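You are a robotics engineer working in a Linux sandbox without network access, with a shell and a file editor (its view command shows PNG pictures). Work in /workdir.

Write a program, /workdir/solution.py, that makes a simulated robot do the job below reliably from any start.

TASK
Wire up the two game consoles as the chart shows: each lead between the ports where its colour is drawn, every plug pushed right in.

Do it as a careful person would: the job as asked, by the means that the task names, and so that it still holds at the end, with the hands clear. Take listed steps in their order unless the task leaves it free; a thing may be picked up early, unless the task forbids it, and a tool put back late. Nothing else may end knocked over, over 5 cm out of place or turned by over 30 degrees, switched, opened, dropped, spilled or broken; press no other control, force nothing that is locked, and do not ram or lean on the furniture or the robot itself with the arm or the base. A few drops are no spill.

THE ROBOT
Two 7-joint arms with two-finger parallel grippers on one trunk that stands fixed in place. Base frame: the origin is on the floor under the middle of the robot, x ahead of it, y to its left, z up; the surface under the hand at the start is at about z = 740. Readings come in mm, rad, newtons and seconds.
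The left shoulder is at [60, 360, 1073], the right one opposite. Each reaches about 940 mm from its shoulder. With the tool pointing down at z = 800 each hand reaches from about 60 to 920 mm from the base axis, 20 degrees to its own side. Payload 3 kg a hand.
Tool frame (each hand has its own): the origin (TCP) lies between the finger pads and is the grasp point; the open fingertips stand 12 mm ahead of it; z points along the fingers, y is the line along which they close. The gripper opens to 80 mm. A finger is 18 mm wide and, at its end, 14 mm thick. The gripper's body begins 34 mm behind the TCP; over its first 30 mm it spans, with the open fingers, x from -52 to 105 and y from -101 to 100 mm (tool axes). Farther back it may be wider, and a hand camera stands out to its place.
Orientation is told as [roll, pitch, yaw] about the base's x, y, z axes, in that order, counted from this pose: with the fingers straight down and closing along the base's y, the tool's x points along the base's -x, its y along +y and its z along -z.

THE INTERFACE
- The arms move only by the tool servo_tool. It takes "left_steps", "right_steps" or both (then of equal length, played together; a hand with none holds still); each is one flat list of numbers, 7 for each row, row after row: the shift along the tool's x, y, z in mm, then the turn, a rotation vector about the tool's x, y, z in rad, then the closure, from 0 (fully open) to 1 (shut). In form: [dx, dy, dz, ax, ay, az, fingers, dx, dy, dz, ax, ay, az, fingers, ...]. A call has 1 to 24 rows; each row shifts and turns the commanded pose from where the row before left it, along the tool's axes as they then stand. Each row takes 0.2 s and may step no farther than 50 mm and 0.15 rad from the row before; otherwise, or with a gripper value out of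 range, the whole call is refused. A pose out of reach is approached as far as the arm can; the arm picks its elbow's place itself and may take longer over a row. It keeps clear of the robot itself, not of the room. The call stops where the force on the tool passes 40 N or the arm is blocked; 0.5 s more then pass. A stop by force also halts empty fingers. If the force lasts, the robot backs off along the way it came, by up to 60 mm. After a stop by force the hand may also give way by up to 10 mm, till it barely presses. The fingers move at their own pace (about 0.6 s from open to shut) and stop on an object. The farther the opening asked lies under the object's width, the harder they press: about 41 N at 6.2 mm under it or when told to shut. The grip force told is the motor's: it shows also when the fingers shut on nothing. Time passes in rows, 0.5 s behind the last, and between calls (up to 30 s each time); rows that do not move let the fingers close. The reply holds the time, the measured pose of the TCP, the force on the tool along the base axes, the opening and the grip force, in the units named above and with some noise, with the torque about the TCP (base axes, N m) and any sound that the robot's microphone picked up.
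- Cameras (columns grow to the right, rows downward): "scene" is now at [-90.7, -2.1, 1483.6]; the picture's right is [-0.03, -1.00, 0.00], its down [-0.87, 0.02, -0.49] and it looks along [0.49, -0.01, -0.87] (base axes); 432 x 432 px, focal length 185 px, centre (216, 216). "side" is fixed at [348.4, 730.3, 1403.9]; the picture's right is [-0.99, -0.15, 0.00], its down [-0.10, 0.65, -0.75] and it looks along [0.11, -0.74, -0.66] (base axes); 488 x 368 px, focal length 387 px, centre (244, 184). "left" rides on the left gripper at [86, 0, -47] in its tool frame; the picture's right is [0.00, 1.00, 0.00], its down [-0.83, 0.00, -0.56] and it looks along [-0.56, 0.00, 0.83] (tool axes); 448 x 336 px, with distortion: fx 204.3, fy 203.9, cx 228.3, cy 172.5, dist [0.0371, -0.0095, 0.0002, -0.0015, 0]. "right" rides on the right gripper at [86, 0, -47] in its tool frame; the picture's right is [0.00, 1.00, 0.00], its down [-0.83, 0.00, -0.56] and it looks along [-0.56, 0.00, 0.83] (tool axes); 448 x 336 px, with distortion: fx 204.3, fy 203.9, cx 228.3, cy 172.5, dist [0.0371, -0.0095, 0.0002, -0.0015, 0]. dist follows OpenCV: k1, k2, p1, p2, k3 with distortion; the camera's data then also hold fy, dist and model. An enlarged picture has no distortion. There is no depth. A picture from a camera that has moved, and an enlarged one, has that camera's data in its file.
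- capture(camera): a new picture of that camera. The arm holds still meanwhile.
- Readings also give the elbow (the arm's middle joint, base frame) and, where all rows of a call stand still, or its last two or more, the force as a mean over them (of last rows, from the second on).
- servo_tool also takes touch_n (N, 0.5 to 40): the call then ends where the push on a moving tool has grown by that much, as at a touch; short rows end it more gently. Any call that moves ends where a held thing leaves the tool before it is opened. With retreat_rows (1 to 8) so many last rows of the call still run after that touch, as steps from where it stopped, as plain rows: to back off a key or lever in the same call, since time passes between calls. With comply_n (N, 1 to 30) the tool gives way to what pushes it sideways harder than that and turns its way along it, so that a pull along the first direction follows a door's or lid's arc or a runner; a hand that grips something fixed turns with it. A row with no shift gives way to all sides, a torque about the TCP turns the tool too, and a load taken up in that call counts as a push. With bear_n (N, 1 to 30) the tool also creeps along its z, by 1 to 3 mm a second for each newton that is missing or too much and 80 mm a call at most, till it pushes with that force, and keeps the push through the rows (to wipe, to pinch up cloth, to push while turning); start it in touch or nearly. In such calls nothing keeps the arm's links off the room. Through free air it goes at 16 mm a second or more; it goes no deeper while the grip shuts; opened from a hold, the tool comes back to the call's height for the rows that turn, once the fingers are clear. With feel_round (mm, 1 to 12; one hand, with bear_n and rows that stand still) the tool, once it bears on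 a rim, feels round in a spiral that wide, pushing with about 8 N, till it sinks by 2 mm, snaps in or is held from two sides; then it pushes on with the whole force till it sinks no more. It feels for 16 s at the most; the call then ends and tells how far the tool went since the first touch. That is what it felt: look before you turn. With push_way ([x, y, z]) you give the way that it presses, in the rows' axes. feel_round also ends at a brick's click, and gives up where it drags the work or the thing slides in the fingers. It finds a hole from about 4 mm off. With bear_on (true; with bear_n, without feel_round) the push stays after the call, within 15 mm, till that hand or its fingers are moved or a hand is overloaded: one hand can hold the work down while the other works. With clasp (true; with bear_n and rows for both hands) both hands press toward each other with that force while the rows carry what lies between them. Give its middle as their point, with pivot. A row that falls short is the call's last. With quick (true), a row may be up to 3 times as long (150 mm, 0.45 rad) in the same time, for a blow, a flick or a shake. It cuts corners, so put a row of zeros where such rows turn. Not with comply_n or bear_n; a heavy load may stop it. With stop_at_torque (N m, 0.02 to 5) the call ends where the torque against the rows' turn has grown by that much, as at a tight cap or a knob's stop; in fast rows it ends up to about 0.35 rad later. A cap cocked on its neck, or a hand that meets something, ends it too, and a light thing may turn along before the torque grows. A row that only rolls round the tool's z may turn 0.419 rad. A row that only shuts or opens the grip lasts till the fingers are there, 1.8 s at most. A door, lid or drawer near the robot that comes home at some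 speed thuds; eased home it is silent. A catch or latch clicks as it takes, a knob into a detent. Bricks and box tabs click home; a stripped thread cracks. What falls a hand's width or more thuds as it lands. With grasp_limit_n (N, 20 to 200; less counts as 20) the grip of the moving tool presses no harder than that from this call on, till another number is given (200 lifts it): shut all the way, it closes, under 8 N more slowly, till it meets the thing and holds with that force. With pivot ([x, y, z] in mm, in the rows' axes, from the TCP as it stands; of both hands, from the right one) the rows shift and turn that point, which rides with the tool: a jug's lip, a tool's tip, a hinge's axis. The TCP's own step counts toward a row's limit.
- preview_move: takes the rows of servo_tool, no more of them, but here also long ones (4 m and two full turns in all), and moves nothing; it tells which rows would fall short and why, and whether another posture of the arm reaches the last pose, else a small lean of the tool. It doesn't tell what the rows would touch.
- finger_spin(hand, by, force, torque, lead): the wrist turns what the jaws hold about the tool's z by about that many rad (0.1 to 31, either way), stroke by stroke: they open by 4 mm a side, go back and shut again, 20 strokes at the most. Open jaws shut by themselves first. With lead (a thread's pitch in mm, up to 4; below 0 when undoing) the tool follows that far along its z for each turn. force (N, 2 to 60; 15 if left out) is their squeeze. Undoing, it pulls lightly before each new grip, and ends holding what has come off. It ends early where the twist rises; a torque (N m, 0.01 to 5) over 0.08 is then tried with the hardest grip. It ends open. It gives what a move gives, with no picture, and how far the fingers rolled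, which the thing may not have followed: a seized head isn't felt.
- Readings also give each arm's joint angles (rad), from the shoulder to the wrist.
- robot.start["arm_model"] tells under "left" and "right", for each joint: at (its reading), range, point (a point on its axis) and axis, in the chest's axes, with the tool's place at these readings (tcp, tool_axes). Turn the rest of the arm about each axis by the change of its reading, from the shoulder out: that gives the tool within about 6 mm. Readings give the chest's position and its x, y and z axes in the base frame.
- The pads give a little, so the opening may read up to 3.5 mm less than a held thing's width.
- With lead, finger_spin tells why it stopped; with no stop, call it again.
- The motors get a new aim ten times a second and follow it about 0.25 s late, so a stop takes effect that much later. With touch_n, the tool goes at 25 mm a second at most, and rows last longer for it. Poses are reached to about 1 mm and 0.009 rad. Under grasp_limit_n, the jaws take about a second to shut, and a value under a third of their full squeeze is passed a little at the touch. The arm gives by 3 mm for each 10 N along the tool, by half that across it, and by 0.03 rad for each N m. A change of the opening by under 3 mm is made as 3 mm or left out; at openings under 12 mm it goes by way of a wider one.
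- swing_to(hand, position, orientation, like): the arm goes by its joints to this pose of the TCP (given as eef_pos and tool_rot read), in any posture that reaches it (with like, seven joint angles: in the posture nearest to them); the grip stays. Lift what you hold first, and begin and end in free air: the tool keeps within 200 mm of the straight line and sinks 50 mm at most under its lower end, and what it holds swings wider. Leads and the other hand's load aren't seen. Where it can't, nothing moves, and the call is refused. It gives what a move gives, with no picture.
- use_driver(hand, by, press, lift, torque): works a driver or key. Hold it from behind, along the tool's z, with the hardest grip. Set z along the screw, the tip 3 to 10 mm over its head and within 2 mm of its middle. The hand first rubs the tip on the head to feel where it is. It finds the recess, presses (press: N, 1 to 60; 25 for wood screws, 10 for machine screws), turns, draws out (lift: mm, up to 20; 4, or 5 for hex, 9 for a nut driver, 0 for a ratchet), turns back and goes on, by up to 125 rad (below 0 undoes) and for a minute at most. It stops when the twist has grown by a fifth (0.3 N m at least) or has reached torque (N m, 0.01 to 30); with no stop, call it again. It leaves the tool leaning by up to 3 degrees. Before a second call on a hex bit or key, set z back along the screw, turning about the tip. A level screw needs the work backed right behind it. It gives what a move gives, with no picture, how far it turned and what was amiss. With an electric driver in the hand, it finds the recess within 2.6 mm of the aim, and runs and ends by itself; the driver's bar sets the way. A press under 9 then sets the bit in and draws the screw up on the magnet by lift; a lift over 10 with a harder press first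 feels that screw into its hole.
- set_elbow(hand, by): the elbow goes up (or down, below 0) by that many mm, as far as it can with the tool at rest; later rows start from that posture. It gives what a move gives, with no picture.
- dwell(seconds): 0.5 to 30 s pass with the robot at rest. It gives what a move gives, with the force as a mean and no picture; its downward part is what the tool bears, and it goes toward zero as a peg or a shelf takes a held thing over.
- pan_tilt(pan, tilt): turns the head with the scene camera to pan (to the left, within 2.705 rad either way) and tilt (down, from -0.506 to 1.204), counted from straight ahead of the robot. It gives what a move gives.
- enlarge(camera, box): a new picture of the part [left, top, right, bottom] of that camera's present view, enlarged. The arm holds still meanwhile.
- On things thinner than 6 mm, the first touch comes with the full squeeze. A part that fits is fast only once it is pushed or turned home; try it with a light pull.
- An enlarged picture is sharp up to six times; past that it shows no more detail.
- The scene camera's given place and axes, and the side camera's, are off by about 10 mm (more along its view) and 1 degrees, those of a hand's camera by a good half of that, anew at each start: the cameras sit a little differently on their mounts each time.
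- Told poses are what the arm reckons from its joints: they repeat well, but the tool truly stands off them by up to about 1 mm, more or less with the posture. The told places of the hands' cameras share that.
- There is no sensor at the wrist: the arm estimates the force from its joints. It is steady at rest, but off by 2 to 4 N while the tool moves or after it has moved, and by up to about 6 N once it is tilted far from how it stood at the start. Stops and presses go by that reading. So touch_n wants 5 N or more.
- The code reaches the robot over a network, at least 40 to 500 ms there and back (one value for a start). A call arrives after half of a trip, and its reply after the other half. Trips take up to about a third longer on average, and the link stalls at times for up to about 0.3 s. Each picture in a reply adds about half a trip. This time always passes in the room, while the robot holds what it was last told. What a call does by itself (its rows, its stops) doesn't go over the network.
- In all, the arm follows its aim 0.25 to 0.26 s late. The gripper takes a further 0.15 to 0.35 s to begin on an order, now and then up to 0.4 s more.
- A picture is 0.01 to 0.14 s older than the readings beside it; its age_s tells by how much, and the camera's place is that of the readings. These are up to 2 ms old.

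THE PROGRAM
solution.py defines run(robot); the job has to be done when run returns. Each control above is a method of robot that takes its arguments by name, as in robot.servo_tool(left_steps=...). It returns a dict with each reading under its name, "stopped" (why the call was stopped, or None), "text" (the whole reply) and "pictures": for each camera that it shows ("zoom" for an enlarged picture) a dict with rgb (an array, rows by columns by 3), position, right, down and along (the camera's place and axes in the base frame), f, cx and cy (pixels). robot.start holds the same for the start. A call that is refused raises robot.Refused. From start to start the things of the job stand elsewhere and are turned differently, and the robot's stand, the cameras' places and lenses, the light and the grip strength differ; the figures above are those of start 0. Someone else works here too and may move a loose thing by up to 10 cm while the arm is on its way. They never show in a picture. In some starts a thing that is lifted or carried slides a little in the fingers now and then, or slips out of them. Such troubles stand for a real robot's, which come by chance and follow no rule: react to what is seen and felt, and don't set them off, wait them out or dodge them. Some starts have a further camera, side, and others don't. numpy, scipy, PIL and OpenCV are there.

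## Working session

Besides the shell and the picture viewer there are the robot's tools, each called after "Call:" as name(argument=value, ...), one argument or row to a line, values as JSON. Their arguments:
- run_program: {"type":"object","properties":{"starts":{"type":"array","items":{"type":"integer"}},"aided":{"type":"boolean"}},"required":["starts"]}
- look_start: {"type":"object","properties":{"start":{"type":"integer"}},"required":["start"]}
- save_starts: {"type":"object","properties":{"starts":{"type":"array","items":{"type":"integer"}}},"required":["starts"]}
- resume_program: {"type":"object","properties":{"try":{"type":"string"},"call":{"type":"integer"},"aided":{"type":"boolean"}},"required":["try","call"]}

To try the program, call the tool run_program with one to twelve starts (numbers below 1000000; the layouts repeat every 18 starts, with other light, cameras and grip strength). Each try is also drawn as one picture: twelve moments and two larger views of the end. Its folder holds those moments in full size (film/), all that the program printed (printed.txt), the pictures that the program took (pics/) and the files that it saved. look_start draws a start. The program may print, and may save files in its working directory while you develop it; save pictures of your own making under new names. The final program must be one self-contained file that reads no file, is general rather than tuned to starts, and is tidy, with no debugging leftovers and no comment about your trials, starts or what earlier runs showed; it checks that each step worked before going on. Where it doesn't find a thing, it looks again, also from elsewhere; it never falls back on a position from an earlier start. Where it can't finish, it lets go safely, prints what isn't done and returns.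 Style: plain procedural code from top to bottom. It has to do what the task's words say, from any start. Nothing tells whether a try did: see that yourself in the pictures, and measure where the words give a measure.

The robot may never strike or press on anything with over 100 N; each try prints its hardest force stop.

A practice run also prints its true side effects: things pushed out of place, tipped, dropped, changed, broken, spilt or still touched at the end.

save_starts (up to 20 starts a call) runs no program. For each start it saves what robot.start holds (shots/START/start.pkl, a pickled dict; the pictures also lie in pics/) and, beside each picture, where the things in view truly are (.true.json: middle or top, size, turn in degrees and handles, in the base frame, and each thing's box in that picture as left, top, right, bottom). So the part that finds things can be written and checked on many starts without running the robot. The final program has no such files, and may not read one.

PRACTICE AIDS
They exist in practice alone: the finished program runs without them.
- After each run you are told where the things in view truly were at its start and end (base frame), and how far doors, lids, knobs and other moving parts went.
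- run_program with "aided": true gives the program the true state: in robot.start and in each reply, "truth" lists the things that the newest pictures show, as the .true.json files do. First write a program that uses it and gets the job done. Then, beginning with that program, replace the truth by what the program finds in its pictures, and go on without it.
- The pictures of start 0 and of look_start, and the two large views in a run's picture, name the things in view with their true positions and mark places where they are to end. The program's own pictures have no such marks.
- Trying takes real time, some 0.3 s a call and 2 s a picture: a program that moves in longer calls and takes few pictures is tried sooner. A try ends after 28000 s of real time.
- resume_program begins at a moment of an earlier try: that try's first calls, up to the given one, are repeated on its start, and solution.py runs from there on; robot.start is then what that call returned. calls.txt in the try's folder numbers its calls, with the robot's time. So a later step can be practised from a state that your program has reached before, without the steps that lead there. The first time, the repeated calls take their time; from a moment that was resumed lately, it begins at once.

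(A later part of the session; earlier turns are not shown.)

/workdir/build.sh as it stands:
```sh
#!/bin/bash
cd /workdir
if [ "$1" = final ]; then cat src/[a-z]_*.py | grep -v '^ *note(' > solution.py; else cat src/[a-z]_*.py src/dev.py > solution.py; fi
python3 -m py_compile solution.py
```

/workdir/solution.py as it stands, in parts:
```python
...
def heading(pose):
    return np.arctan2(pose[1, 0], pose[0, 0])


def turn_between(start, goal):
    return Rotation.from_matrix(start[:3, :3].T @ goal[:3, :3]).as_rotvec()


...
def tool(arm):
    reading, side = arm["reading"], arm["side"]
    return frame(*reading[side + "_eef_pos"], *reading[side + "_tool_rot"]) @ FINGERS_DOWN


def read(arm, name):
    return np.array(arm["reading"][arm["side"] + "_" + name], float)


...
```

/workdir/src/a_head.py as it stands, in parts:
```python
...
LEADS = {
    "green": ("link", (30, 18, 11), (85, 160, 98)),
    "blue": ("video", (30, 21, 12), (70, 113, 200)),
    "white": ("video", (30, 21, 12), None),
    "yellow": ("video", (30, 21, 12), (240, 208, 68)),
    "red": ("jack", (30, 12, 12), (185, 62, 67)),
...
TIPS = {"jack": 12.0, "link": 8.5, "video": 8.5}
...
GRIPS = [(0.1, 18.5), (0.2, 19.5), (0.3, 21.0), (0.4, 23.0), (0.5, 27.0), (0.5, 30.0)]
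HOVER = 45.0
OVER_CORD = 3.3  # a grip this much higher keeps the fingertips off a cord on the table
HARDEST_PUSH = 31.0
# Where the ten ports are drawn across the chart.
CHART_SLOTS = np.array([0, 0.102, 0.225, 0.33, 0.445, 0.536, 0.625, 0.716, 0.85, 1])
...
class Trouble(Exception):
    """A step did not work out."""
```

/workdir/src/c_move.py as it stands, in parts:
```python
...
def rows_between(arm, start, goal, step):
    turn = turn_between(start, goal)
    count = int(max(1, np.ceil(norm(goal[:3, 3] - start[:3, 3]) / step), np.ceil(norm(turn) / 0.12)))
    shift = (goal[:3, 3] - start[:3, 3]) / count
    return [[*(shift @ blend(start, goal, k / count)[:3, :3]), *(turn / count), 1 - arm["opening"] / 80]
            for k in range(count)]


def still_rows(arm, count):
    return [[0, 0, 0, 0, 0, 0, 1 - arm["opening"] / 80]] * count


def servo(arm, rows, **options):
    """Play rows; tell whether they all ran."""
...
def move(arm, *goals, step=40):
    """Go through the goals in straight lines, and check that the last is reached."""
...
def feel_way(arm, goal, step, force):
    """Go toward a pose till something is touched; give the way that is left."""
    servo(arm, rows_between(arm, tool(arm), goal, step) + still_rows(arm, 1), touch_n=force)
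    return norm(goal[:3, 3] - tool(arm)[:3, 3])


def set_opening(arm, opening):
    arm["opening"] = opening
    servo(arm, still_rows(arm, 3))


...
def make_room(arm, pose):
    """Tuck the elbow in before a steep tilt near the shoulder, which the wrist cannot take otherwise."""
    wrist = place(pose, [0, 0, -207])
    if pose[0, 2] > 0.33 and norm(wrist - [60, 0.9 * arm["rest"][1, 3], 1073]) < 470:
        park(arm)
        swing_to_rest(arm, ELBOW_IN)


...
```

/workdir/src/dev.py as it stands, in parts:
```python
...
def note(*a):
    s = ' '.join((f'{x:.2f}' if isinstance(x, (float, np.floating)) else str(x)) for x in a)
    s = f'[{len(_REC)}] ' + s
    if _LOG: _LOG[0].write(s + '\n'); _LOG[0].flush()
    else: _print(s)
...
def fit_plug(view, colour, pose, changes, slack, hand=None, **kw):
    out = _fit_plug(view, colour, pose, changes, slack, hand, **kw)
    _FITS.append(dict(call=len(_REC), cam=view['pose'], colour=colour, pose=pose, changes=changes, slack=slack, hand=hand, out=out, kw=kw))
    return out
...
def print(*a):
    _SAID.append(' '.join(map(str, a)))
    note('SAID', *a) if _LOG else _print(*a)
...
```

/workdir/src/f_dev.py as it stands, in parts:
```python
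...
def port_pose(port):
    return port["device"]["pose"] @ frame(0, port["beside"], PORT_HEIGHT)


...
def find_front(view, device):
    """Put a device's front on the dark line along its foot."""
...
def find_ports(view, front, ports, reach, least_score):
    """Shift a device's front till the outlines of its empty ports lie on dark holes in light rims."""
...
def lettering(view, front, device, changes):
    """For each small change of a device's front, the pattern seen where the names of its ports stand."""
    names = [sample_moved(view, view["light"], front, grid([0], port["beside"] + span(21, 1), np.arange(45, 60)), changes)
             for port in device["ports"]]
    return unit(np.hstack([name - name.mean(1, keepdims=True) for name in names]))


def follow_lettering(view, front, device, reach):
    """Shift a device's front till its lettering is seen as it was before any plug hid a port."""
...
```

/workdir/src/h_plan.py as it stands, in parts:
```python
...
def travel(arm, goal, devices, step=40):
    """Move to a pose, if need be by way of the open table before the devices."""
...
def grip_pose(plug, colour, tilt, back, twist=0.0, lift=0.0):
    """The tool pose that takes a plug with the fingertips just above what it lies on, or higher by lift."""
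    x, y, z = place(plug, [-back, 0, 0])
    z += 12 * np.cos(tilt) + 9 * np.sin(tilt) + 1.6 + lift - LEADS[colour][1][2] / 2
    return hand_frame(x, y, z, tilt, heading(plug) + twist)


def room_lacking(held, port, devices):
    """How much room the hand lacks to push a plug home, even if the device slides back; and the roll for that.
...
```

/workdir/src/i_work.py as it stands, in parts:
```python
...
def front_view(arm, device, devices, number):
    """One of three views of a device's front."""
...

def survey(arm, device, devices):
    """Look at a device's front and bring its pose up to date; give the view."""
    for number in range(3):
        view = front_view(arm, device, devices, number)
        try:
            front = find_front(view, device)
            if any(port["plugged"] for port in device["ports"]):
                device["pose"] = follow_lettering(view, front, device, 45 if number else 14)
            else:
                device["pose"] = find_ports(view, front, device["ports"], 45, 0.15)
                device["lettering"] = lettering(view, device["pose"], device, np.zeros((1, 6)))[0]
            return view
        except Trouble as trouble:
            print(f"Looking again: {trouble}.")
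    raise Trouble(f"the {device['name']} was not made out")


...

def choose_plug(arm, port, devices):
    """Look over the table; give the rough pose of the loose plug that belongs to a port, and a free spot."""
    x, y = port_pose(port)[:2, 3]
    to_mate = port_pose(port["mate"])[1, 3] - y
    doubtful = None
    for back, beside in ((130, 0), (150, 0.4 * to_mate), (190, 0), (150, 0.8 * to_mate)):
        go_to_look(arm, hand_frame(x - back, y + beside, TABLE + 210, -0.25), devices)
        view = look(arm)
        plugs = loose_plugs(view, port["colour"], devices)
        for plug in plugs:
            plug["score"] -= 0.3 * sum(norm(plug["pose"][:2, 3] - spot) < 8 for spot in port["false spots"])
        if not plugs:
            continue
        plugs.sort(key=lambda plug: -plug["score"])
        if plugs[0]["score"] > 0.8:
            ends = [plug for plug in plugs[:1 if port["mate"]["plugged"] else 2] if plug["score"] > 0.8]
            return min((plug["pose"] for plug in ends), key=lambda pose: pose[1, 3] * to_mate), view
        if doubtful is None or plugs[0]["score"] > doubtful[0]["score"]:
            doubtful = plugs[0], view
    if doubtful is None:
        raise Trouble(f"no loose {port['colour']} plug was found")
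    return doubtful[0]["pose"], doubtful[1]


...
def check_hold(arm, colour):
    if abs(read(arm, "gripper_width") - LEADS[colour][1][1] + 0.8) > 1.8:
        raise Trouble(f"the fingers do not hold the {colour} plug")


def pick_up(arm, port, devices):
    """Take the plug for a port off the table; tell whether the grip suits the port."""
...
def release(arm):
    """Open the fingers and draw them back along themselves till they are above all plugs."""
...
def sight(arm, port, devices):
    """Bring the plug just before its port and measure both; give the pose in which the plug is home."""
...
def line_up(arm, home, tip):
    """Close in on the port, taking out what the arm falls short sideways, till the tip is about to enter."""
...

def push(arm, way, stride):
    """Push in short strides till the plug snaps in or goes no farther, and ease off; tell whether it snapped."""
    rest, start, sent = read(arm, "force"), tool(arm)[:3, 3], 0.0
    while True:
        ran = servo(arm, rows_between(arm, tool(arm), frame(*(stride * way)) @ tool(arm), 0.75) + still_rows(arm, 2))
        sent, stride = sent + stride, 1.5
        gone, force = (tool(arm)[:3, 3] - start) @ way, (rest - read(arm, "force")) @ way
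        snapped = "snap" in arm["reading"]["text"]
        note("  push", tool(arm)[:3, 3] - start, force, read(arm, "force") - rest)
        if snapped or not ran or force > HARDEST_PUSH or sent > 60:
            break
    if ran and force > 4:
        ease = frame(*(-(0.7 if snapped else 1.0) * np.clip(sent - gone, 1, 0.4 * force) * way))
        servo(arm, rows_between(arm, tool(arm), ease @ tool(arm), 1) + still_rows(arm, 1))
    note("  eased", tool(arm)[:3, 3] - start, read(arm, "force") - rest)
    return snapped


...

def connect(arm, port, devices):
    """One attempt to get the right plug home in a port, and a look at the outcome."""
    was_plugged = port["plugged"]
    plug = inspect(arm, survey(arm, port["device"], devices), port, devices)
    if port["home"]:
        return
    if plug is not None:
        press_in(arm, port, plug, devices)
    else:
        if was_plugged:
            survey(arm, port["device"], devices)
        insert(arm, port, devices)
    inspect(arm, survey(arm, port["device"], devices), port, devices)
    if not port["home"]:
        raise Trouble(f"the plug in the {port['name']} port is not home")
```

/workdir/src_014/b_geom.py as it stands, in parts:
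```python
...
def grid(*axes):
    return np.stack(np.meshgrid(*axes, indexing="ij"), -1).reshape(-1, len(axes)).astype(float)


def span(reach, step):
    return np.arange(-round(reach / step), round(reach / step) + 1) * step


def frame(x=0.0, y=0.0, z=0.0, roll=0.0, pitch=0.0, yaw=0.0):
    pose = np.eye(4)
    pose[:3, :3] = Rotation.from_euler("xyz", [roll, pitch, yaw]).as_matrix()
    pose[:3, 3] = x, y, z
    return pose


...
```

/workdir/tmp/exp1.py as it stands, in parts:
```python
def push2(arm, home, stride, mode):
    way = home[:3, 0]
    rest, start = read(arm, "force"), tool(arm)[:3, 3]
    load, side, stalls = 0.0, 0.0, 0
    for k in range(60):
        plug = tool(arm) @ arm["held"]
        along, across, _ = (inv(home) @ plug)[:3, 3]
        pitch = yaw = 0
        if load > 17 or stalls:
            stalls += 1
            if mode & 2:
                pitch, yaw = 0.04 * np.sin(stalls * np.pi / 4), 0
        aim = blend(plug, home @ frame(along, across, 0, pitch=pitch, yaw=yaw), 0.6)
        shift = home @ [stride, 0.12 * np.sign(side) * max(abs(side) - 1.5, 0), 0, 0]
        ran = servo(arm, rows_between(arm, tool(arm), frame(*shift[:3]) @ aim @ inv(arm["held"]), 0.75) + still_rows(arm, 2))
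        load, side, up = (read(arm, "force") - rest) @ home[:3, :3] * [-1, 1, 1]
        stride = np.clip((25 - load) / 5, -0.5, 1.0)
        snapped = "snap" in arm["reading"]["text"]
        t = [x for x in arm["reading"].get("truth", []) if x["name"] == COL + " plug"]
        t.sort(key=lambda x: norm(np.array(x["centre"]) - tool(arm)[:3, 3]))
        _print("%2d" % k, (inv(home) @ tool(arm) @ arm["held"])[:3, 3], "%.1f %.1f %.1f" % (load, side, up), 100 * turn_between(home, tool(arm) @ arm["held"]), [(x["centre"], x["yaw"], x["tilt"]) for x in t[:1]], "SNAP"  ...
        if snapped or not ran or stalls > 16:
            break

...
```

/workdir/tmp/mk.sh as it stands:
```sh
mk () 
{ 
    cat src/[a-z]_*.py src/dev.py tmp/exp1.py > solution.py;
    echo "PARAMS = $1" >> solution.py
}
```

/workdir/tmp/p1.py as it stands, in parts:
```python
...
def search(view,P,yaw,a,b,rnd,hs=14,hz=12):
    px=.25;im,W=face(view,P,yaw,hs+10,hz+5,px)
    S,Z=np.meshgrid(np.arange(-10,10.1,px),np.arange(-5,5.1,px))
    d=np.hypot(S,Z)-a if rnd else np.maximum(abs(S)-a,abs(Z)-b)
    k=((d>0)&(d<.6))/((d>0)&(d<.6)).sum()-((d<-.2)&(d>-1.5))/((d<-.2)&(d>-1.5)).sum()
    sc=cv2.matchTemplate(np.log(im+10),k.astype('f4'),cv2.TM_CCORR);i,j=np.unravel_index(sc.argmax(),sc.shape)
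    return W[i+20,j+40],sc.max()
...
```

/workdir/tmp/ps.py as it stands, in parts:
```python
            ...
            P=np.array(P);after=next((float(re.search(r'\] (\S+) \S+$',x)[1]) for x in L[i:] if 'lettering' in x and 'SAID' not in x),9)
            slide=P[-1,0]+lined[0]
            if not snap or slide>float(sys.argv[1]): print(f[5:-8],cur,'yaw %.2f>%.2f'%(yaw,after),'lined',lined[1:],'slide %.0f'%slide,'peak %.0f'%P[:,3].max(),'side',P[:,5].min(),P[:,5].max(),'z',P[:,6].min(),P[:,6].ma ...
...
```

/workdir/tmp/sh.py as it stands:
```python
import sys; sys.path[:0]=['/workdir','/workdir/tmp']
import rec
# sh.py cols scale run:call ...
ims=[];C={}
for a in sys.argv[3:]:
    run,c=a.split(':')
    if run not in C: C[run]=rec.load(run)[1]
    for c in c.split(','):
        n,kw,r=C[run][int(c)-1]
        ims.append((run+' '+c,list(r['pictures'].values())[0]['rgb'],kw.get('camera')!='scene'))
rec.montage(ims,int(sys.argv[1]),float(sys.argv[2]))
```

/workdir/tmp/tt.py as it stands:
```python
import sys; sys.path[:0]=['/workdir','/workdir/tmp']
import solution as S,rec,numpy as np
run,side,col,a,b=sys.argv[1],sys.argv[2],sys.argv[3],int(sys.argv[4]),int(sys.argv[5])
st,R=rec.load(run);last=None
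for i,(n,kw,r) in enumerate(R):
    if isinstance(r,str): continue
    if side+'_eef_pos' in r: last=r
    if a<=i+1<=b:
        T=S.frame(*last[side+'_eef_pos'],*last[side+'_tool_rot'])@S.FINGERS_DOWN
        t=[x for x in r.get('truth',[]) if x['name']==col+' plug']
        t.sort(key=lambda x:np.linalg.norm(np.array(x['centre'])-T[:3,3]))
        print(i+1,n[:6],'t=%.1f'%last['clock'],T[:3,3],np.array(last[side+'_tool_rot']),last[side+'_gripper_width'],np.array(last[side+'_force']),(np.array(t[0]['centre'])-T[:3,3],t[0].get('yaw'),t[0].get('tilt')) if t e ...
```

Call:
resume_program(
  try="017_start14",
  call=357,
  aided=true,
)

```text
start 14: the program ran to its end; ended at 572 s after 16 calls; force stops 0; side effects: games red lead b is still touched; picture: runs/019_start14/film.png
truly, at the start (base frame, mm): yellow lead middle [478.0, 183.0, 742.0]; yellow plug middle [632.0, 369.0, 746.0], turned -93.0 degrees; yellow plug middle [608.0, -20.0, 746.0], turned -93.0 degrees; green lead middle [460.0, 263.0, 745.0]; green plug middle [549.0, 294.0, 745.0], turned -103.0 degrees; green plug middle [537.0, 199.0, 745.0], turned -101.0 degrees; blue lead middle [501.0, 70.0, 743.0]; blue plug middle [578.0, 127.0, 746.0], turned -82.0 degrees; blue plug middle [590.0, 35.0, 746.0], turned -82.0 degrees; red lead middle [529.0, -223.0, 743.0]; red plug middle [675.0, -51.0, 746.0], turned -89.0 degrees; red plug middle [667.0, -410.0, 746.0], turned -93.0 degrees; white lead middle [529.0, -141.0, 744.0]; white plug middle [630.0, -125.0, 746.0], turned -115.0 degrees; white plug middle [583.0, -226.0, 746.0], turned -115.0 degrees; small monitor middle [825.0, -268.0, 841.0], turned -90.0 degrees
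truly, at the end (base frame, mm): yellow lead middle [561.0, 184.0, 750.0]; yellow plug middle [700.0, 386.0, 774.0], turned -84.0 degrees; yellow plug middle [710.0, -10.0, 774.0], turned -90.0 degrees; green lead middle [617.0, 266.0, 762.0]; green plug middle [707.0, 317.0, 774.0], turned -85.0 degrees; green plug middle [694.0, 212.0, 774.0], turned -90.0 degrees; blue lead middle [619.0, 92.0, 762.0]; blue plug middle [693.0, 143.0, 774.0], turned -92.0 degrees; blue plug middle [710.0, 47.0, 774.0], turned -90.0 degrees; red lead middle [593.0, -249.0, 751.0]; red plug middle [713.0, -70.0, 774.0], turned -90.0 degrees; red plug middle [713.0, -430.0, 774.0], turned -91.0 degrees; white lead middle [626.0, -183.0, 757.0]; white plug middle [710.0, -127.0, 773.0], turned -90.0 degrees; white plug middle [709.0, -237.0, 774.0], turned -90.0 degrees; speaker middle [791.0, -430.0, 826.0], turned -90.0 degrees
 0 [-9.79  0.26 -0.25] 5.4 0.3 0.2 [-0.18  0.22  0.4 ] [([702.0, -429.0, 773.0], -90.0, 91)] 
 1 [-9.41  0.26 -0.11] 6.1 0.2 -0.7 [-0.18  0.42  0.4 ] [([702.0, -429.0, 773.0], -90.0, 91)] 
 2 [-8.03  0.29  0.06] 3.0 0.4 -1.5 [ 0.44  0.52 -0.16] [([704.0, -429.0, 774.0], -91.0, 91)] 
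 3 [-7.25  0.2   0.05] 3.7 0.2 0.5 [ 0.44 -0.18 -0.16] [([705.0, -429.0, 773.0], -91.0, 91)] 
 4 [-6.45  0.2   0.05] 4.4 -0.1 1.1 [ 0.44 -0.18 -0.16] [([705.0, -429.0, 773.0], -91.0, 91)] 
 5 [-6.29  0.21  0.15] 5.2 -0.8 0.0 [-0.35  0.22 -0.19] [([706.0, -429.0, 774.0], -91.0, 91)] 
 6 [-5.79  0.12 -0.05] 6.7 -0.6 1.4 [-0.35  0.22 -0.19] [([706.0, -429.0, 773.0], -91.0, 91)] 
 7 [-5.55 -0.07 -0.25] 8.1 -0.5 0.4 [ 0.44 -0.18  0.64] [([706.0, -430.0, 773.0], -90.0, 92)] 
 8 [-4.75  0.15 -0.49] 11.7 -0.1 -0.6 [-0.35  0.72 -0.09] [([707.0, -429.0, 773.0], -91.0, 92)] 
 9 [-4.17  0.11 -0.5 ] 12.6 -0.2 -1.2 [ 0.17  0.02 -0.1 ] [([707.0, -429.0, 773.0], -91.0, 92)] 
10 [-4.29  0.04 -0.45] 15.0 -0.1 -0.7 [ 0.18  0.22 -0.  ] [([708.0, -429.0, 773.0], -91.0, 92)] 
11 [-2.81  0.13 -0.31] 13.1 0.2 -2.0 [ 0.18  0.42 -0.1 ] [([709.0, -429.0, 773.0], -91.0, 92)] 
12 [-1.57 -0.18 -0.  ] 14.0 0.7 -1.5 [ 0.    0.02 -0.1 ] [([710.0, -430.0, 773.0], -91.0, 91)] 
13 [-1.55 -0.15  0.05] 14.1 0.6 -1.3 [-0.   -0.18 -0.  ] [([710.0, -430.0, 773.0], -91.0, 91)] 
14 [ 0.07  0.21 -0.09] 13.7 0.4 0.2 [ 0.17 -0.38  0.1 ] [([712.0, -430.0, 773.0], -91.0, 91)] 
15 [ 0.93  0.06 -0.  ] 14.5 0.3 -0.7 [ 0.17  0.02 -0.1 ] [([713.0, -430.0, 774.0], -91.0, 91)] SNAP
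```

```bash
cd /workdir; python3 - <<'E'
s=open('tmp/exp1.py').read()
s=s.replace('''pitch, yaw = 0.04 * np.sin(stalls * np.pi / 4), 0''','''pitch, yaw = 0.03 * np.sin(stalls * np.pi / 3), -np.copysign(0.1, heading(home)) * np.sin(stalls * np.pi / 8)''')
s=s.replace('''[(x["centre"], x["yaw"], x["tilt"]) for x in t[:1]]''','''[(*map(int, x["centre"]), int(x["yaw"]), x["tilt"]) for x in t[:1] + sorted([x for x in arm["reading"]["truth"] if x["name"] == "green plug"], key=lambda x: -x["centre"][1])[:1]]''')
s=s.replace('"%2d" % k, (inv(home) @ tool(arm) @ arm["held"])[:3, 3],','(inv(home) @ tool(arm) @ arm["held"])[:3, 3].round(1),').replace('100 * turn_between(home, tool(arm) @ arm["held"]),','(100 * turn_between(home, tool(arm) @ arm["held"])).round()[1:],')
open('tmp/exp1.py','w').write(s)
E
. tmp/mk.sh; mk '"left","yellow",inv(grip_pose(np.eye(4),"yellow",0.1,18.5))@frame(0.09,-0.01,-0.56,pitch=-0.0047,yaw=-0.002),0.083,[-10.58,0.12,0.8],2'; python3 -m py_compile solution.py
```

```text
(no output)
```

Call:
resume_program(
  try="017_start1",
  call=262,
  aided=true,
)

```text
start 1: the program ran to its end; ended at 401 s after 26 calls; force stops 0; side effects: games yellow lead a is still touched; picture: runs/020_start1/film.png
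truly, at the start (base frame, mm): yellow lead middle [285.0, 198.0, 742.0]; yellow plug middle [443.0, 379.0, 746.0], turned -96.0 degrees; yellow plug middle [405.0, -9.0, 746.0], turned -96.0 degrees; green lead middle [317.0, 183.0, 744.0]; green plug middle [414.0, 192.0, 745.0], turned -116.0 degrees; green plug middle [373.0, 101.0, 746.0], turned -116.0 degrees; blue lead middle [354.0, 101.0, 743.0]; blue plug middle [441.0, 141.0, 746.0], turned -95.0 degrees; blue plug middle [434.0, 48.0, 746.0], turned -94.0 degrees; red lead middle [291.0, -282.0, 742.0]; red plug middle [421.0, -94.0, 746.0], turned -87.0 degrees; red plug middle [442.0, -453.0, 746.0], turned -87.0 degrees; white lead middle [377.0, -190.0, 743.0]; white plug middle [462.0, -136.0, 746.0], turned -91.0 degrees; white plug middle [460.0, -247.0, 746.0], turned -91.0 degrees; cream console middle [594.0, 178.0, 790.0], turned -88.0 degrees
truly, at the end (base frame, mm): yellow lead middle [313.0, 194.0, 746.0]; yellow plug middle [504.0, 385.0, 773.0], turned -86.0 degrees; yellow plug middle [405.0, -9.0, 746.0], turned -96.0 degrees; green lead middle [418.0, 265.0, 761.0]; green plug middle [508.0, 316.0, 773.0], turned -89.0 degrees; green plug middle [492.0, 210.0, 774.0], turned -88.0 degrees; blue lead middle [419.0, 88.0, 763.0]; blue plug middle [494.0, 140.0, 774.0], turned -88.0 degrees; blue plug middle [510.0, 47.0, 774.0], turned -90.0 degrees; red lead middle [291.0, -282.0, 742.0]; red plug middle [421.0, -94.0, 746.0], turned -87.0 degrees; red plug middle [442.0, -453.0, 746.0], turned -87.0 degrees; white lead middle [417.0, -177.0, 763.0]; white plug middle [510.0, -127.0, 774.0], turned -90.0 degrees; white plug middle [491.0, -235.0, 774.0], turned -90.0 degrees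; grey console middle [608.0, 354.0, 790.0], turned -88.0 degrees
[-7.4 -0.   0.7] 4.8 0.5 1.1 [-0. -0.] [(482, 380, 774, -85, 90), (494, 311, 773, -86, 92)] 
[-6.6 -0.2  0.9] 7.4 1.1 3.2 [ 0. -0.] [(483, 380, 774, -85, 90), (494, 311, 773, -86, 92)] 
[-5.8 -0.2  0.7] 9.0 0.8 3.8 [ 0. -0.] [(483, 380, 774, -85, 90), (494, 311, 773, -86, 92)] 
[-5.3 -0.4  0.8] 10.2 -0.6 6.5 [-0.  0.] [(484, 380, 774, -85, 90), (494, 311, 773, -86, 92)] 
[-4.6 -0.3  0.8] 12.6 -0.8 7.5 [0. 0.] [(485, 380, 774, -85, 90), (494, 311, 773, -86, 92)] 
[-4.6 -0.3  0.8] 14.2 -1.0 7.9 [0. 0.] [(485, 380, 774, -85, 90), (494, 311, 773, -86, 92)] 
[-3.8 -0.1  0. ] 14.9 -0.7 8.9 [0. 0.] [(485, 380, 774, -85, 91), (494, 311, 773, -86, 92)] 
[-3.7 -0.1 -0. ] 16.7 -0.7 8.9 [0. 0.] [(485, 380, 773, -85, 91), (494, 311, 773, -86, 92)] 
[-3.6  0.  -0.7] 18.0 -0.2 9.3 [-0. -0.] [(486, 380, 773, -85, 92), (494, 311, 773, -86, 92)] 
[-1.7  0.2 -1.2] 15.6 1.0 6.4 [ 2. -2.] [(487, 380, 773, -86, 93), (494, 311, 773, -86, 92)] 
[ 0.2  0.4 -1.6] 14.4 1.0 2.0 [ 3. -5.] [(489, 381, 773, -88, 93), (495, 311, 773, -87, 92)] 
[ 1.3  0.9 -1.6] 12.9 1.0 -0.5 [ 1. -7.] [(490, 382, 773, -89, 94), (496, 312, 773, -87, 92)] 
[ 3.9  0.9 -1.6] 5.4 1.2 -3.7 [-1. -9.] [(492, 383, 772, -90, 95), (498, 312, 773, -87, 92)] 
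[ 5.2  0.4 -1.6] 3.7 1.7 -6.0 [-2. -9.] [(494, 383, 772, -90, 95), (499, 312, 773, -87, 92)] 
[ 7.  1. -1.] 5.6 2.0 -6.9 [-1. -8.] [(495, 383, 773, -90, 94), (500, 313, 774, -88, 92)] 
[7.4 1.  0.3] 5.9 2.8 -6.7 [ 1. -5.] [(496, 383, 775, -88, 93), (501, 313, 775, -88, 91)] 
[ 8.   1.1 -0.3] 6.2 2.5 -7.2 [ 2. -3.] [(497, 382, 774, -86, 93), (501, 313, 775, -88, 91)] 
[ 9.3  1.2 -0.2] 4.4 1.3 -6.9 [1. 1.] [(498, 382, 774, -84, 93), (502, 314, 775, -88, 91)] 
[ 9.9  0.9 -0.4] 5.1 3.3 -6.8 [-1.  5.] [(498, 381, 773, -82, 94), (503, 314, 774, -88, 91)] 
[10.3  0.6  0.2] 4.6 1.7 -7.4 [-2.  7.] [(499, 381, 774, -82, 94), (503, 313, 775, -88, 91)] 
[11.8  0.2 -0.1] 4.8 -0.4 -6.6 [-1.  8.] [(500, 380, 774, -81, 93), (505, 313, 774, -88, 92)] 
[13.4  0.2  0.7] 5.2 0.2 -7.0 [1. 9.] [(502, 380, 774, -81, 92), (507, 313, 774, -88, 91)] 
[13.5  0.5  0.2] 7.1 0.5 -6.7 [2. 8.] [(502, 381, 774, -81, 91), (507, 313, 774, -88, 92)] 
[14.6  1.6 -0.4] 6.8 1.3 -5.3 [1. 7.] [(503, 382, 774, -82, 91), (507, 314, 773, -88, 92)] 
[15.7  2.1 -0.2] 6.7 2.5 -5.6 [-1.  3.] [(504, 383, 773, -84, 92), (508, 315, 773, -88, 92)] 
[16.1  3.  -0.2] 6.9 1.8 -5.9 [-2. -1.] [(504, 385, 773, -86, 93), (508, 316, 773, -89, 92)]
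```

```bash
cd /workdir
cat > tmp/pe.py <<'E'
import sys,re,glob,numpy as np
np.set_printoptions(precision=1,suppress=True,linewidth=200)
D={}
for f in sorted(sum([glob.glob(f'runs/{r}*/log.txt') for r in sys.argv[1:]],[])):
    lined=None
    for l in open(f):
        m=re.search(r'===== .* (\w+) (left|right) \d',l)
        if m: cur=m[1];lined=None
        m=re.search(r'lined \[(.*?)\]',l)
        if m: lined=np.array(m[1].split(),float);P=[]
        m=re.search(r'push \[(.*?)\] (\S+) ',l)
        if m and lined is not None: v=np.array(m[1].split(),float);P.append((np.hypot(*v[:2])+lined[0],float(m[2]),v[2]+lined[2]))
        if 'eased' in l and lined is not None:
            P=np.array(P);k=P[:,1]>=11
            D.setdefault('jack' if cur=='red' else 'flat',[]).append((P[k,0][0] if k.any() else np.nan,P[-1,0],lined[1],lined[2],P[-2,2],P[0,1]))
for k,v in D.items():
    v=np.array(v);print(k,len(v))
    for i,n in enumerate(['along@11N','end','lined y','lined z','z before snap','first load']): print('  ',n,np.nanpercentile(v[:,i],[0,1,5,25,50,75,95,100]))
E
python3 tmp/pe.py 015 017
```

```text
flat 191
   along@11N [-7.1 -7.1 -6.1 -5.1 -4.3 -3.7 -2.6 -0.3]
   end [-4.6 -2.1 -1.6 -0.7  0.   0.6  3.1 49.5]
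   lined y [-1.1 -0.8 -0.6 -0.2  0.   0.2  0.7  1.1]
   lined z [-0.8 -0.7 -0.5 -0.2  0.   0.2  0.6  1.1]
   z before snap [-1.  -0.6 -0.2  0.1  0.3  0.5  0.8  3.4]
   first load [0.2 1.6 2.5 3.3 4.2 5.1 7.1 9.2]
jack 47
   along@11N [-5.7 -5.5 -5.2 -4.4 -3.4 -2.5 -0.7  1.3]
   end [-1.9 -1.9 -1.5 -0.5  0.6  2.  17.6 26.3]
   lined y [-0.7 -0.6 -0.5 -0.2  0.   0.2  0.4  0.7]
   lined z [-0.8 -0.7 -0.5 -0.2  0.   0.2  0.5  0.6]
   z before snap [-1.4 -1.2 -0.8 -0.3  0.1  0.3  0.8  2.1]
   first load [-0.4 -0.3 -0.   1.7  2.6  3.3  4.6  6.4]
```

```bash
cd /workdir; python3 - <<'E'
p='src/i_work.py';s=open(p).read()
old=s[s.index('def push('):s.index('def connect(')]
new='''def push(arm, port, home, held):
    """Push in short strides till the plug snaps in or goes no farther, ease off and let go.

    The hand sags under the load, so it is raised to keep the plug level, and rocked if the plug sticks.
    """
    way, rest, start = home[:3, 0], read(arm, "force"), tool(arm)[:3, 3]
    hardest = np.clip(0.8 * read(arm, "grip_force") + 2, 23, HARDEST_PUSH)
    rocking = [0.8, 0.8, -0.8, -0.8, -0.8, 0.8, 0.8, 0.8, 0.8]
    stride, rise, sent, raised = 1.5 if port["plugged"] else 4.5, 0.0, 0.0, 0.0
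    while True:
        goal = frame(*(stride * way + [0, 0, rise])) @ tool(arm)
        ran = servo(arm, rows_between(arm, tool(arm), goal, 0.75) + still_rows(arm, 2))
        sent, raised = sent + stride, raised + rise
        depth, _, height = (inv(home) @ tool(arm) @ held)[:3, 3]
        load = (rest - read(arm, "force")) @ way
        snapped = "snap" in arm["reading"]["text"]
        note("  push", (inv(home) @ tool(arm) @ held)[:3, 3], load, read(arm, "force") - rest, raised)
        if snapped or not ran or not rocking or sent > 55:
            break
        if load > 11 and depth < -0.85 * TIPS[port["kind"]] and not port["plugged"]:
            move(arm, frame(*(-15 * way)) @ tool(arm), step=5)
            raise Trouble(f"the {port['colour']} plug did not enter the port")
        stride = np.clip((hardest - load) / 3, 0, 1.5)
        rise = rocking.pop(0) if load > hardest - 4 else np.clip(-0.6 * height, 0, 0.5) * (raised < 2)
    port["plugged"], port["home"] = True, snapped
    if ran and load > 4:
        lead = sent - (tool(arm)[:3, 3] - start) @ way
        goal = frame(*(-(0.7 if snapped else 1.0) * np.clip(lead, 1, 0.4 * load) * way)) @ tool(arm)
        servo(arm, rows_between(arm, tool(arm), goal, 1) + still_rows(arm, 1))
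    note("  eased", (inv(home) @ tool(arm) @ held)[:3, 3], read(arm, "force") - rest)
    release(arm)


def insert(arm, port, devices):
    """Fetch a port's plug and push it in."""
    if not pick_up(arm, port, devices):
        raise Trouble(f"the {port['colour']} plug has to be laid down and taken anew")
    home = sight(arm, port, devices)
    line_up(arm, home, TIPS[port["kind"]])
    push(arm, port, home, arm["held"])


def press_in(arm, port, gap, devices):
    """Grip a plug that is part way in, square to its port and farther back if room is short, and push it home."""
    colour = port["colour"]
    holds = [inv(grip_pose(np.eye(4), colour, tilt, back + 3, lift=-5)) for tilt, back in GRIPS + [(0.5, 33)]]
    held = min(holds, key=lambda held: room_lacking(held, port, devices)[0])
    home = port_pose(port) @ frame(roll=room_lacking(held, port, devices)[1])
    pose = home @ frame(-gap) @ inv(held)
    arm["opening"] = LEADS[colour][1][1] + 14
    make_room(arm, pose)
    travel(arm, pose @ frame(z=-HOVER), devices)
    if feel_way(arm, pose, 3, 8) > 4:
        raise Trouble("something is in the fingers' way")
    move(arm, pose, step=5)
    set_opening(arm, 0)
    check_hold(arm, colour)
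    port["pressed"] += 1
    push(arm, port, frame(z=(tool(arm) - pose)[2, 3] + DROOP) @ home, held)


'''
s=s.replace(old,new)
old=s[s.index('def survey('):s.index('def choose_plug(')]
new='''def survey(arm, device, devices, first=0):
    """Look at a device's front and bring its pose up to date; give the view."""
    for number in range(3):
        view = front_view(arm, device, devices, (first + number) % 3)
        try:
            front = find_front(view, device)
            if any(port["plugged"] for port in device["ports"]):
                device["pose"] = follow_lettering(view, front, device, 45 if number else 14)
            else:
                device["pose"] = find_ports(view, front, device["ports"], 45, 0.15)
                device["lettering"] = lettering(view, device["pose"], device, np.zeros((1, 6)))[0]
            return view
        except Trouble as trouble:
            print(f"Looking again: {trouble}.")
    raise Trouble(f"the {device['name']} was not made out")


def shows_empty(view, port):
    try:
        find_ports(view, port["device"]["pose"], [port], 3, 0.26)
        return True
    except Trouble:
        return False


def inspect(arm, view, port, devices):
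    """Bring what is known of a port into line with what is seen; give how far a plug in it stands out.

    A plug is home if it snapped in and is seen to be in, or if it is seen flush after being pressed twice.
    """
    changes = grid(np.arange(-12, 4.0), span(4, 1), [0], [0], [0], span(0.08, 0.08))
    gaps = []
    for number in range(3 if port["plugged"] else 0):
        if number:
            view = survey(arm, port["device"], devices, number)
        plug, share = fit_plug(view, port["colour"], port_pose(port), changes, [6, 3, 0, 0, 0, 0.05])
        note("in port", port["name"], (inv(port_pose(port)) @ plug)[:3, 3], share)
        if share < 0.8 and shows_empty(view, port):
            port["plugged"] = port["home"] = False
            break
        if share > 0.5:
            gaps.append(-(inv(port_pose(port)) @ plug)[0, 3])
            if gaps[-1] < 2.2 or not port["home"]:
                break
    if not port["plugged"]:
        return None
    if not gaps:
        raise Trouble(f"the {port['name']} port was not made out")
    port["home"] = min(gaps) < (2.2 if port["home"] else 1.5 if port["pressed"] > 1 else -np.inf)
    return min(gaps)


'''
s=s.replace(old,new)
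s=s.replace('''    plug = inspect(arm, survey(arm, port["device"], devices), port, devices)
    if port["home"]:
        return
    if plug is not None:
        press_in(arm, port, plug, devices)
    else:
        if was_plugged:
            survey(arm, port["device"], devices)
        insert(arm, port, devices)''','''    gap = inspect(arm, survey(arm, port["device"], devices), port, devices)
    if port["home"]:
        return
    if port["plugged"]:
        press_in(arm, port, gap, devices)
    else:
        insert(arm, port, devices)''').replace('''    was_plugged = port["plugged"]
''','')
open(p,'w').write(s)
p='src/a_head.py';s=open(p).read()
s=s.replace('HARDEST_PUSH = 31.0\n','HARDEST_PUSH = 30.0\nDROOP = 0.8  # how far the tail of a plug hangs down when it is only part way in\n')
open(p,'w').write(s)
E
sed -i 's/P\[-1,0\]+lined\[0\]/P[-1,0]/' tmp/ps.py; ./build.sh; sed -n '/^def connect/,$p' src/i_work.py; for s in 15 36 22; do grep -B7 -A3 'SAID At' runs/017_start$s/log.txt | cut -c1-170; done
```

```text
def connect(arm, port, devices):
    """One attempt to get the right plug home in a port, and a look at the outcome."""
    gap = inspect(arm, survey(arm, port["device"], devices), port, devices)
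    if port["home"]:
        return
    if port["plugged"]:
        press_in(arm, port, gap, devices)
    else:
        insert(arm, port, devices)
    inspect(arm, survey(arm, port["device"], devices), port, devices)
    if not port["home"]:
        raise Trouble(f"the plug in the {port['name']} port is not home")


[306] loose red [445.79  27.47] 0.00 0.98
[306] loose red [ 436.79 -321.53] 0.00 0.94
[306] loose red [ 384.79 -320.53] 0.00 0.64
[306] loose red [329.79  26.47] 3.14 0.57
[309] hover red [443.4  29.7] 0.07 [-2.39  2.24] 0.89 spot [562.85 -70.32]
[310] grip 0.10 2.62 23.00 [-17.24   0.    13.53] False
[313] closed 10.6 39.0 0.56 [ 2.3 -2.1  2.4]
[314] SAID At the switch AUDIO: the red plug has to be laid down and taken anew.
[314] TROUBLE the red plug has to be laid down and taken anew
[316] STOPPED servo_tool stopped in row 15 (right hand): the force on the tool changed by as much as was asked; the commanded pose now lies on the row's line, as far alon
[318] ===== switch AUDIO red right 1
[70] ports cream console LINK 0.50 -0.40 0.30 0.05
[72] loose green [376.07 191.81] 0.00 0.97
[72] loose green [510.07 319.81] 0.00 0.73
[75] hover green [373.29 189.17] -0.07 [-2.78 -2.64] 0.99 spot [461.84 210.26]
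[76] grip 0.10 0.61 29.00 [-17.19   0.    14.02] True
[79] closed 16.8 39.2 0.26 [-0.4 -1.6  0.6]
[83] held green [13.32  1.18 -1.02] [ 0.02 -1.27  4.23] 0.92 lack 0 roll 0.00
[83] SAID At the cream console LINK: the green plug has slid in the fingers.
[83] TROUBLE the green plug has slid in the fingers
[85] STOPPED servo_tool stopped in row 15 (left hand): the force on the tool changed by as much as was asked; the commanded pose now lies on the row's line, as far along 
[87] ===== cream console LINK green left 1
[198] loose white [719.42 109.39] -0.26 0.82
[198] loose white [718.93 -58.72] 0.00 0.71
[198] loose white [650.93 115.28] 3.14 0.62
[201] hover white [ 647.69 -213.21] -0.42 [-2.04 -0.57] 0.94 spot [ 659.22 -156.17]
[202] grip 0.50 0.77 32.00 [-18.69   0.    22.11] True
[205] closed 20.1 31.2 -0.05 [-3.5  3.2  2. ]
[209] held white [-0.5  -0.01 -0.33] [ 0.01 -4.26  0.36] 0.88 lack 0 roll 0.00
[209] SAID At the monitor VIDEO: the white plug has slid in the fingers.
[209] TROUBLE the white plug has slid in the fingers
[213] ===== monitor VIDEO white right 1
[215] front monitor [ 721.24 -217.5 ] -0.00 0.50 1.00
```

```bash
cd /workdir; python3 tmp/tt.py 017_start36 left green 75 88 | cut -c1-170; python3 tmp/tt.py 017_start22 right white 201 211 | cut -c1-170; python3 tmp/sh.py 3 1.2 017_start36:72,75,83 017_start22:198,201,209 017_start15:306,309
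```

```text
75 enlarg t=99.8 [357.3 191.3 798.6] [-0.   -0.1   0.01] 28.1 [-1.3 -0.8  0.8] (array([  1.7,  -1.3, -53.6]), -95.0, 90)
76 previe t=99.8 [357.3 191.3 798.6] [-0.   -0.1   0.01] 28.1 [-1.3 -0.8  0.8] (array([  1.7,  -1.3, -53.6]), -95.0, 90)
77 servo_ t=101.9 [355.5 190.3 776.1] [ 0.   -0.1  -0.08] 28.1 [ 0.4 -0.1 -1.3] (array([  3.5,  -0.3, -31.1]), -95.0, 90)
78 servo_ t=104.8 [355.3 190.4 758. ] [ 0.   -0.1  -0.08] 28.1 [-0.5 -1.3  1. ] (array([  8.7,  -2.4, -12. ]), -122.0, 90)
79 servo_ t=106.5 [355.2 190.4 758. ] [ 0.   -0.1  -0.07] 16.8 [-0.4 -1.6  0.6] (array([ 15.8,  -1.4, -12. ]), -91.0, 90)
80 servo_ t=108.2 [354.7 190.8 803.4] [ 0.   -0.1  -0.07] 16.8 [ 0.4 -1.4 -1.9] (array([ 16.3,  -0.8, -12.4]), -91.0, 90)
81 servo_ t=110.5 [477.5 210.  803.7] [ 0.   -0.11  0.  ] 16.8 [ 0.4 -1.1  0. ] (array([ 15.5,   0. , -12.7]), -87.0, 90)
82 servo_ t=112.0 [477.5 210.1 781.3] [ 0.  -0.1  0. ] 16.8 [-0.1  0.1  1.1] (array([ 15.5,  -0.1, -12.3]), -87.0, 90)
83 enlarg t=112.0 [477.5 210.1 781.3] [ 0.  -0.1  0. ] 16.8 [-0.1  0.1  1.1] (array([ 15.5,  -0.1, -12.3]), -87.0, 90)
84 servo_ t=113.9 [429.8 210.2 794.8] [-0.01 -0.08 -0.04] 16.8 [ 2.6 -1.6  0.9] (array([ 16.2,  -1.2, -12.8]), -90.0, 89)
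85 servo_ t=117.6 [430.4 210.2 758.5] [-0.01 -0.08 -0.04] 16.8 [-0.3 -1.4  2.2] (array([ 15.6,  -1.2, -12.5]), -90.0, 89)
86 servo_ t=119.1 [430.4 210.2 758.5] [-0.01 -0.08 -0.04] 27.9 [-0.3 -1.4  2.4] (array([ 15.6,  -1.2, -13.5]), -89.0, 90)
87 servo_ t=121.0 [425.7 211.  818.1] [-0.01 -0.08 -0.04] 27.9 [ 0.3 -0.9  0.2] (array([ 20.3,  -2. , -73.1]), -89.0, 90)
88 servo_ t=122.6 [408.3 174.3 900.4] [-0.   -0.15 -0.  ] 27.9 [ 0.  -0.7 -0.3] (array([  37.7,   34.7, -155.4]), -89.0, 90)
201 enlarg t=258.8 [ 625.7 -203.   800.4] [-0.   -0.5  -0.39] 30.9 [-3.   2.2  1.6] (array([  9.3,  -4. , -54.4]), -114.0, 90)
202 previe t=258.8 [ 625.7 -203.   800.4] [-0.   -0.5  -0.39] 30.9 [-3.   2.2  1.6] (array([  9.3,  -4. , -54.4]), -114.0, 90)
203 servo_ t=260.5 [ 622.3 -201.6  774.9] [-0.   -0.5  -0.42] 30.9 [-2.7  1.2  1.9] (array([ 12.7,  -5.4, -28.9]), -114.0, 90)
204 servo_ t=263.3 [ 623.5 -202.6  756.4] [-0.   -0.5  -0.42] 30.9 [-5.   1.3  1.7] (array([ 11.5,  -4.4, -10.4]), -114.0, 90)
205 servo_ t=264.9 [ 623.5 -202.7  756.4] [ 0.01 -0.5  -0.42] 20.1 [-3.5  3.2  2. ] (array([ 11.5,  -5.3, -10.4]), -114.0, 90)
206 servo_ t=266.5 [ 623.2 -202.5  801.5] [ 0.   -0.5  -0.42] 20.1 [-3.   2.8 -1.1] (array([ 10.8,  -5.5, -10.5]), -114.0, 90)
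207 servo_ t=268.1 [ 666.6 -189.8  801. ] [ 0.  -0.5 -0. ] 20.1 [-3.5  2.4  1. ] (array([ 12.4,  -0.2, -10. ]), -90.0, 90)
208 servo_ t=269.5 [ 666.6 -188.7  772. ] [ 0.   -0.5  -0.01] 20.1 [-2.4  2.9  1.7] (array([ 12.4,  -0.3, -10. ]), -90.0, 90)
209 enlarg t=269.5 [ 666.6 -188.7  772. ] [ 0.   -0.5  -0.01] 20.1 [-2.4  2.9  1.7] (array([ 12.4,  -0.3, -10. ]), -90.0, 90)
210 servo_ t=271.1 [ 633.  -155.1  792.5] [-0.   -0.46 -0.01] 20.1 [-3.   0.8  0.2] (array([ 12. ,   0.1, -10.5]), -90.0, 88)
211 servo_ t=274.3 [ 633.6 -155.5  757.6] [-0.   -0.46 -0.01] 20.1 [-3.3  2.1  3.6] (array([ 11.4,  -0.5, -10.6]), -90.0, 88)
```

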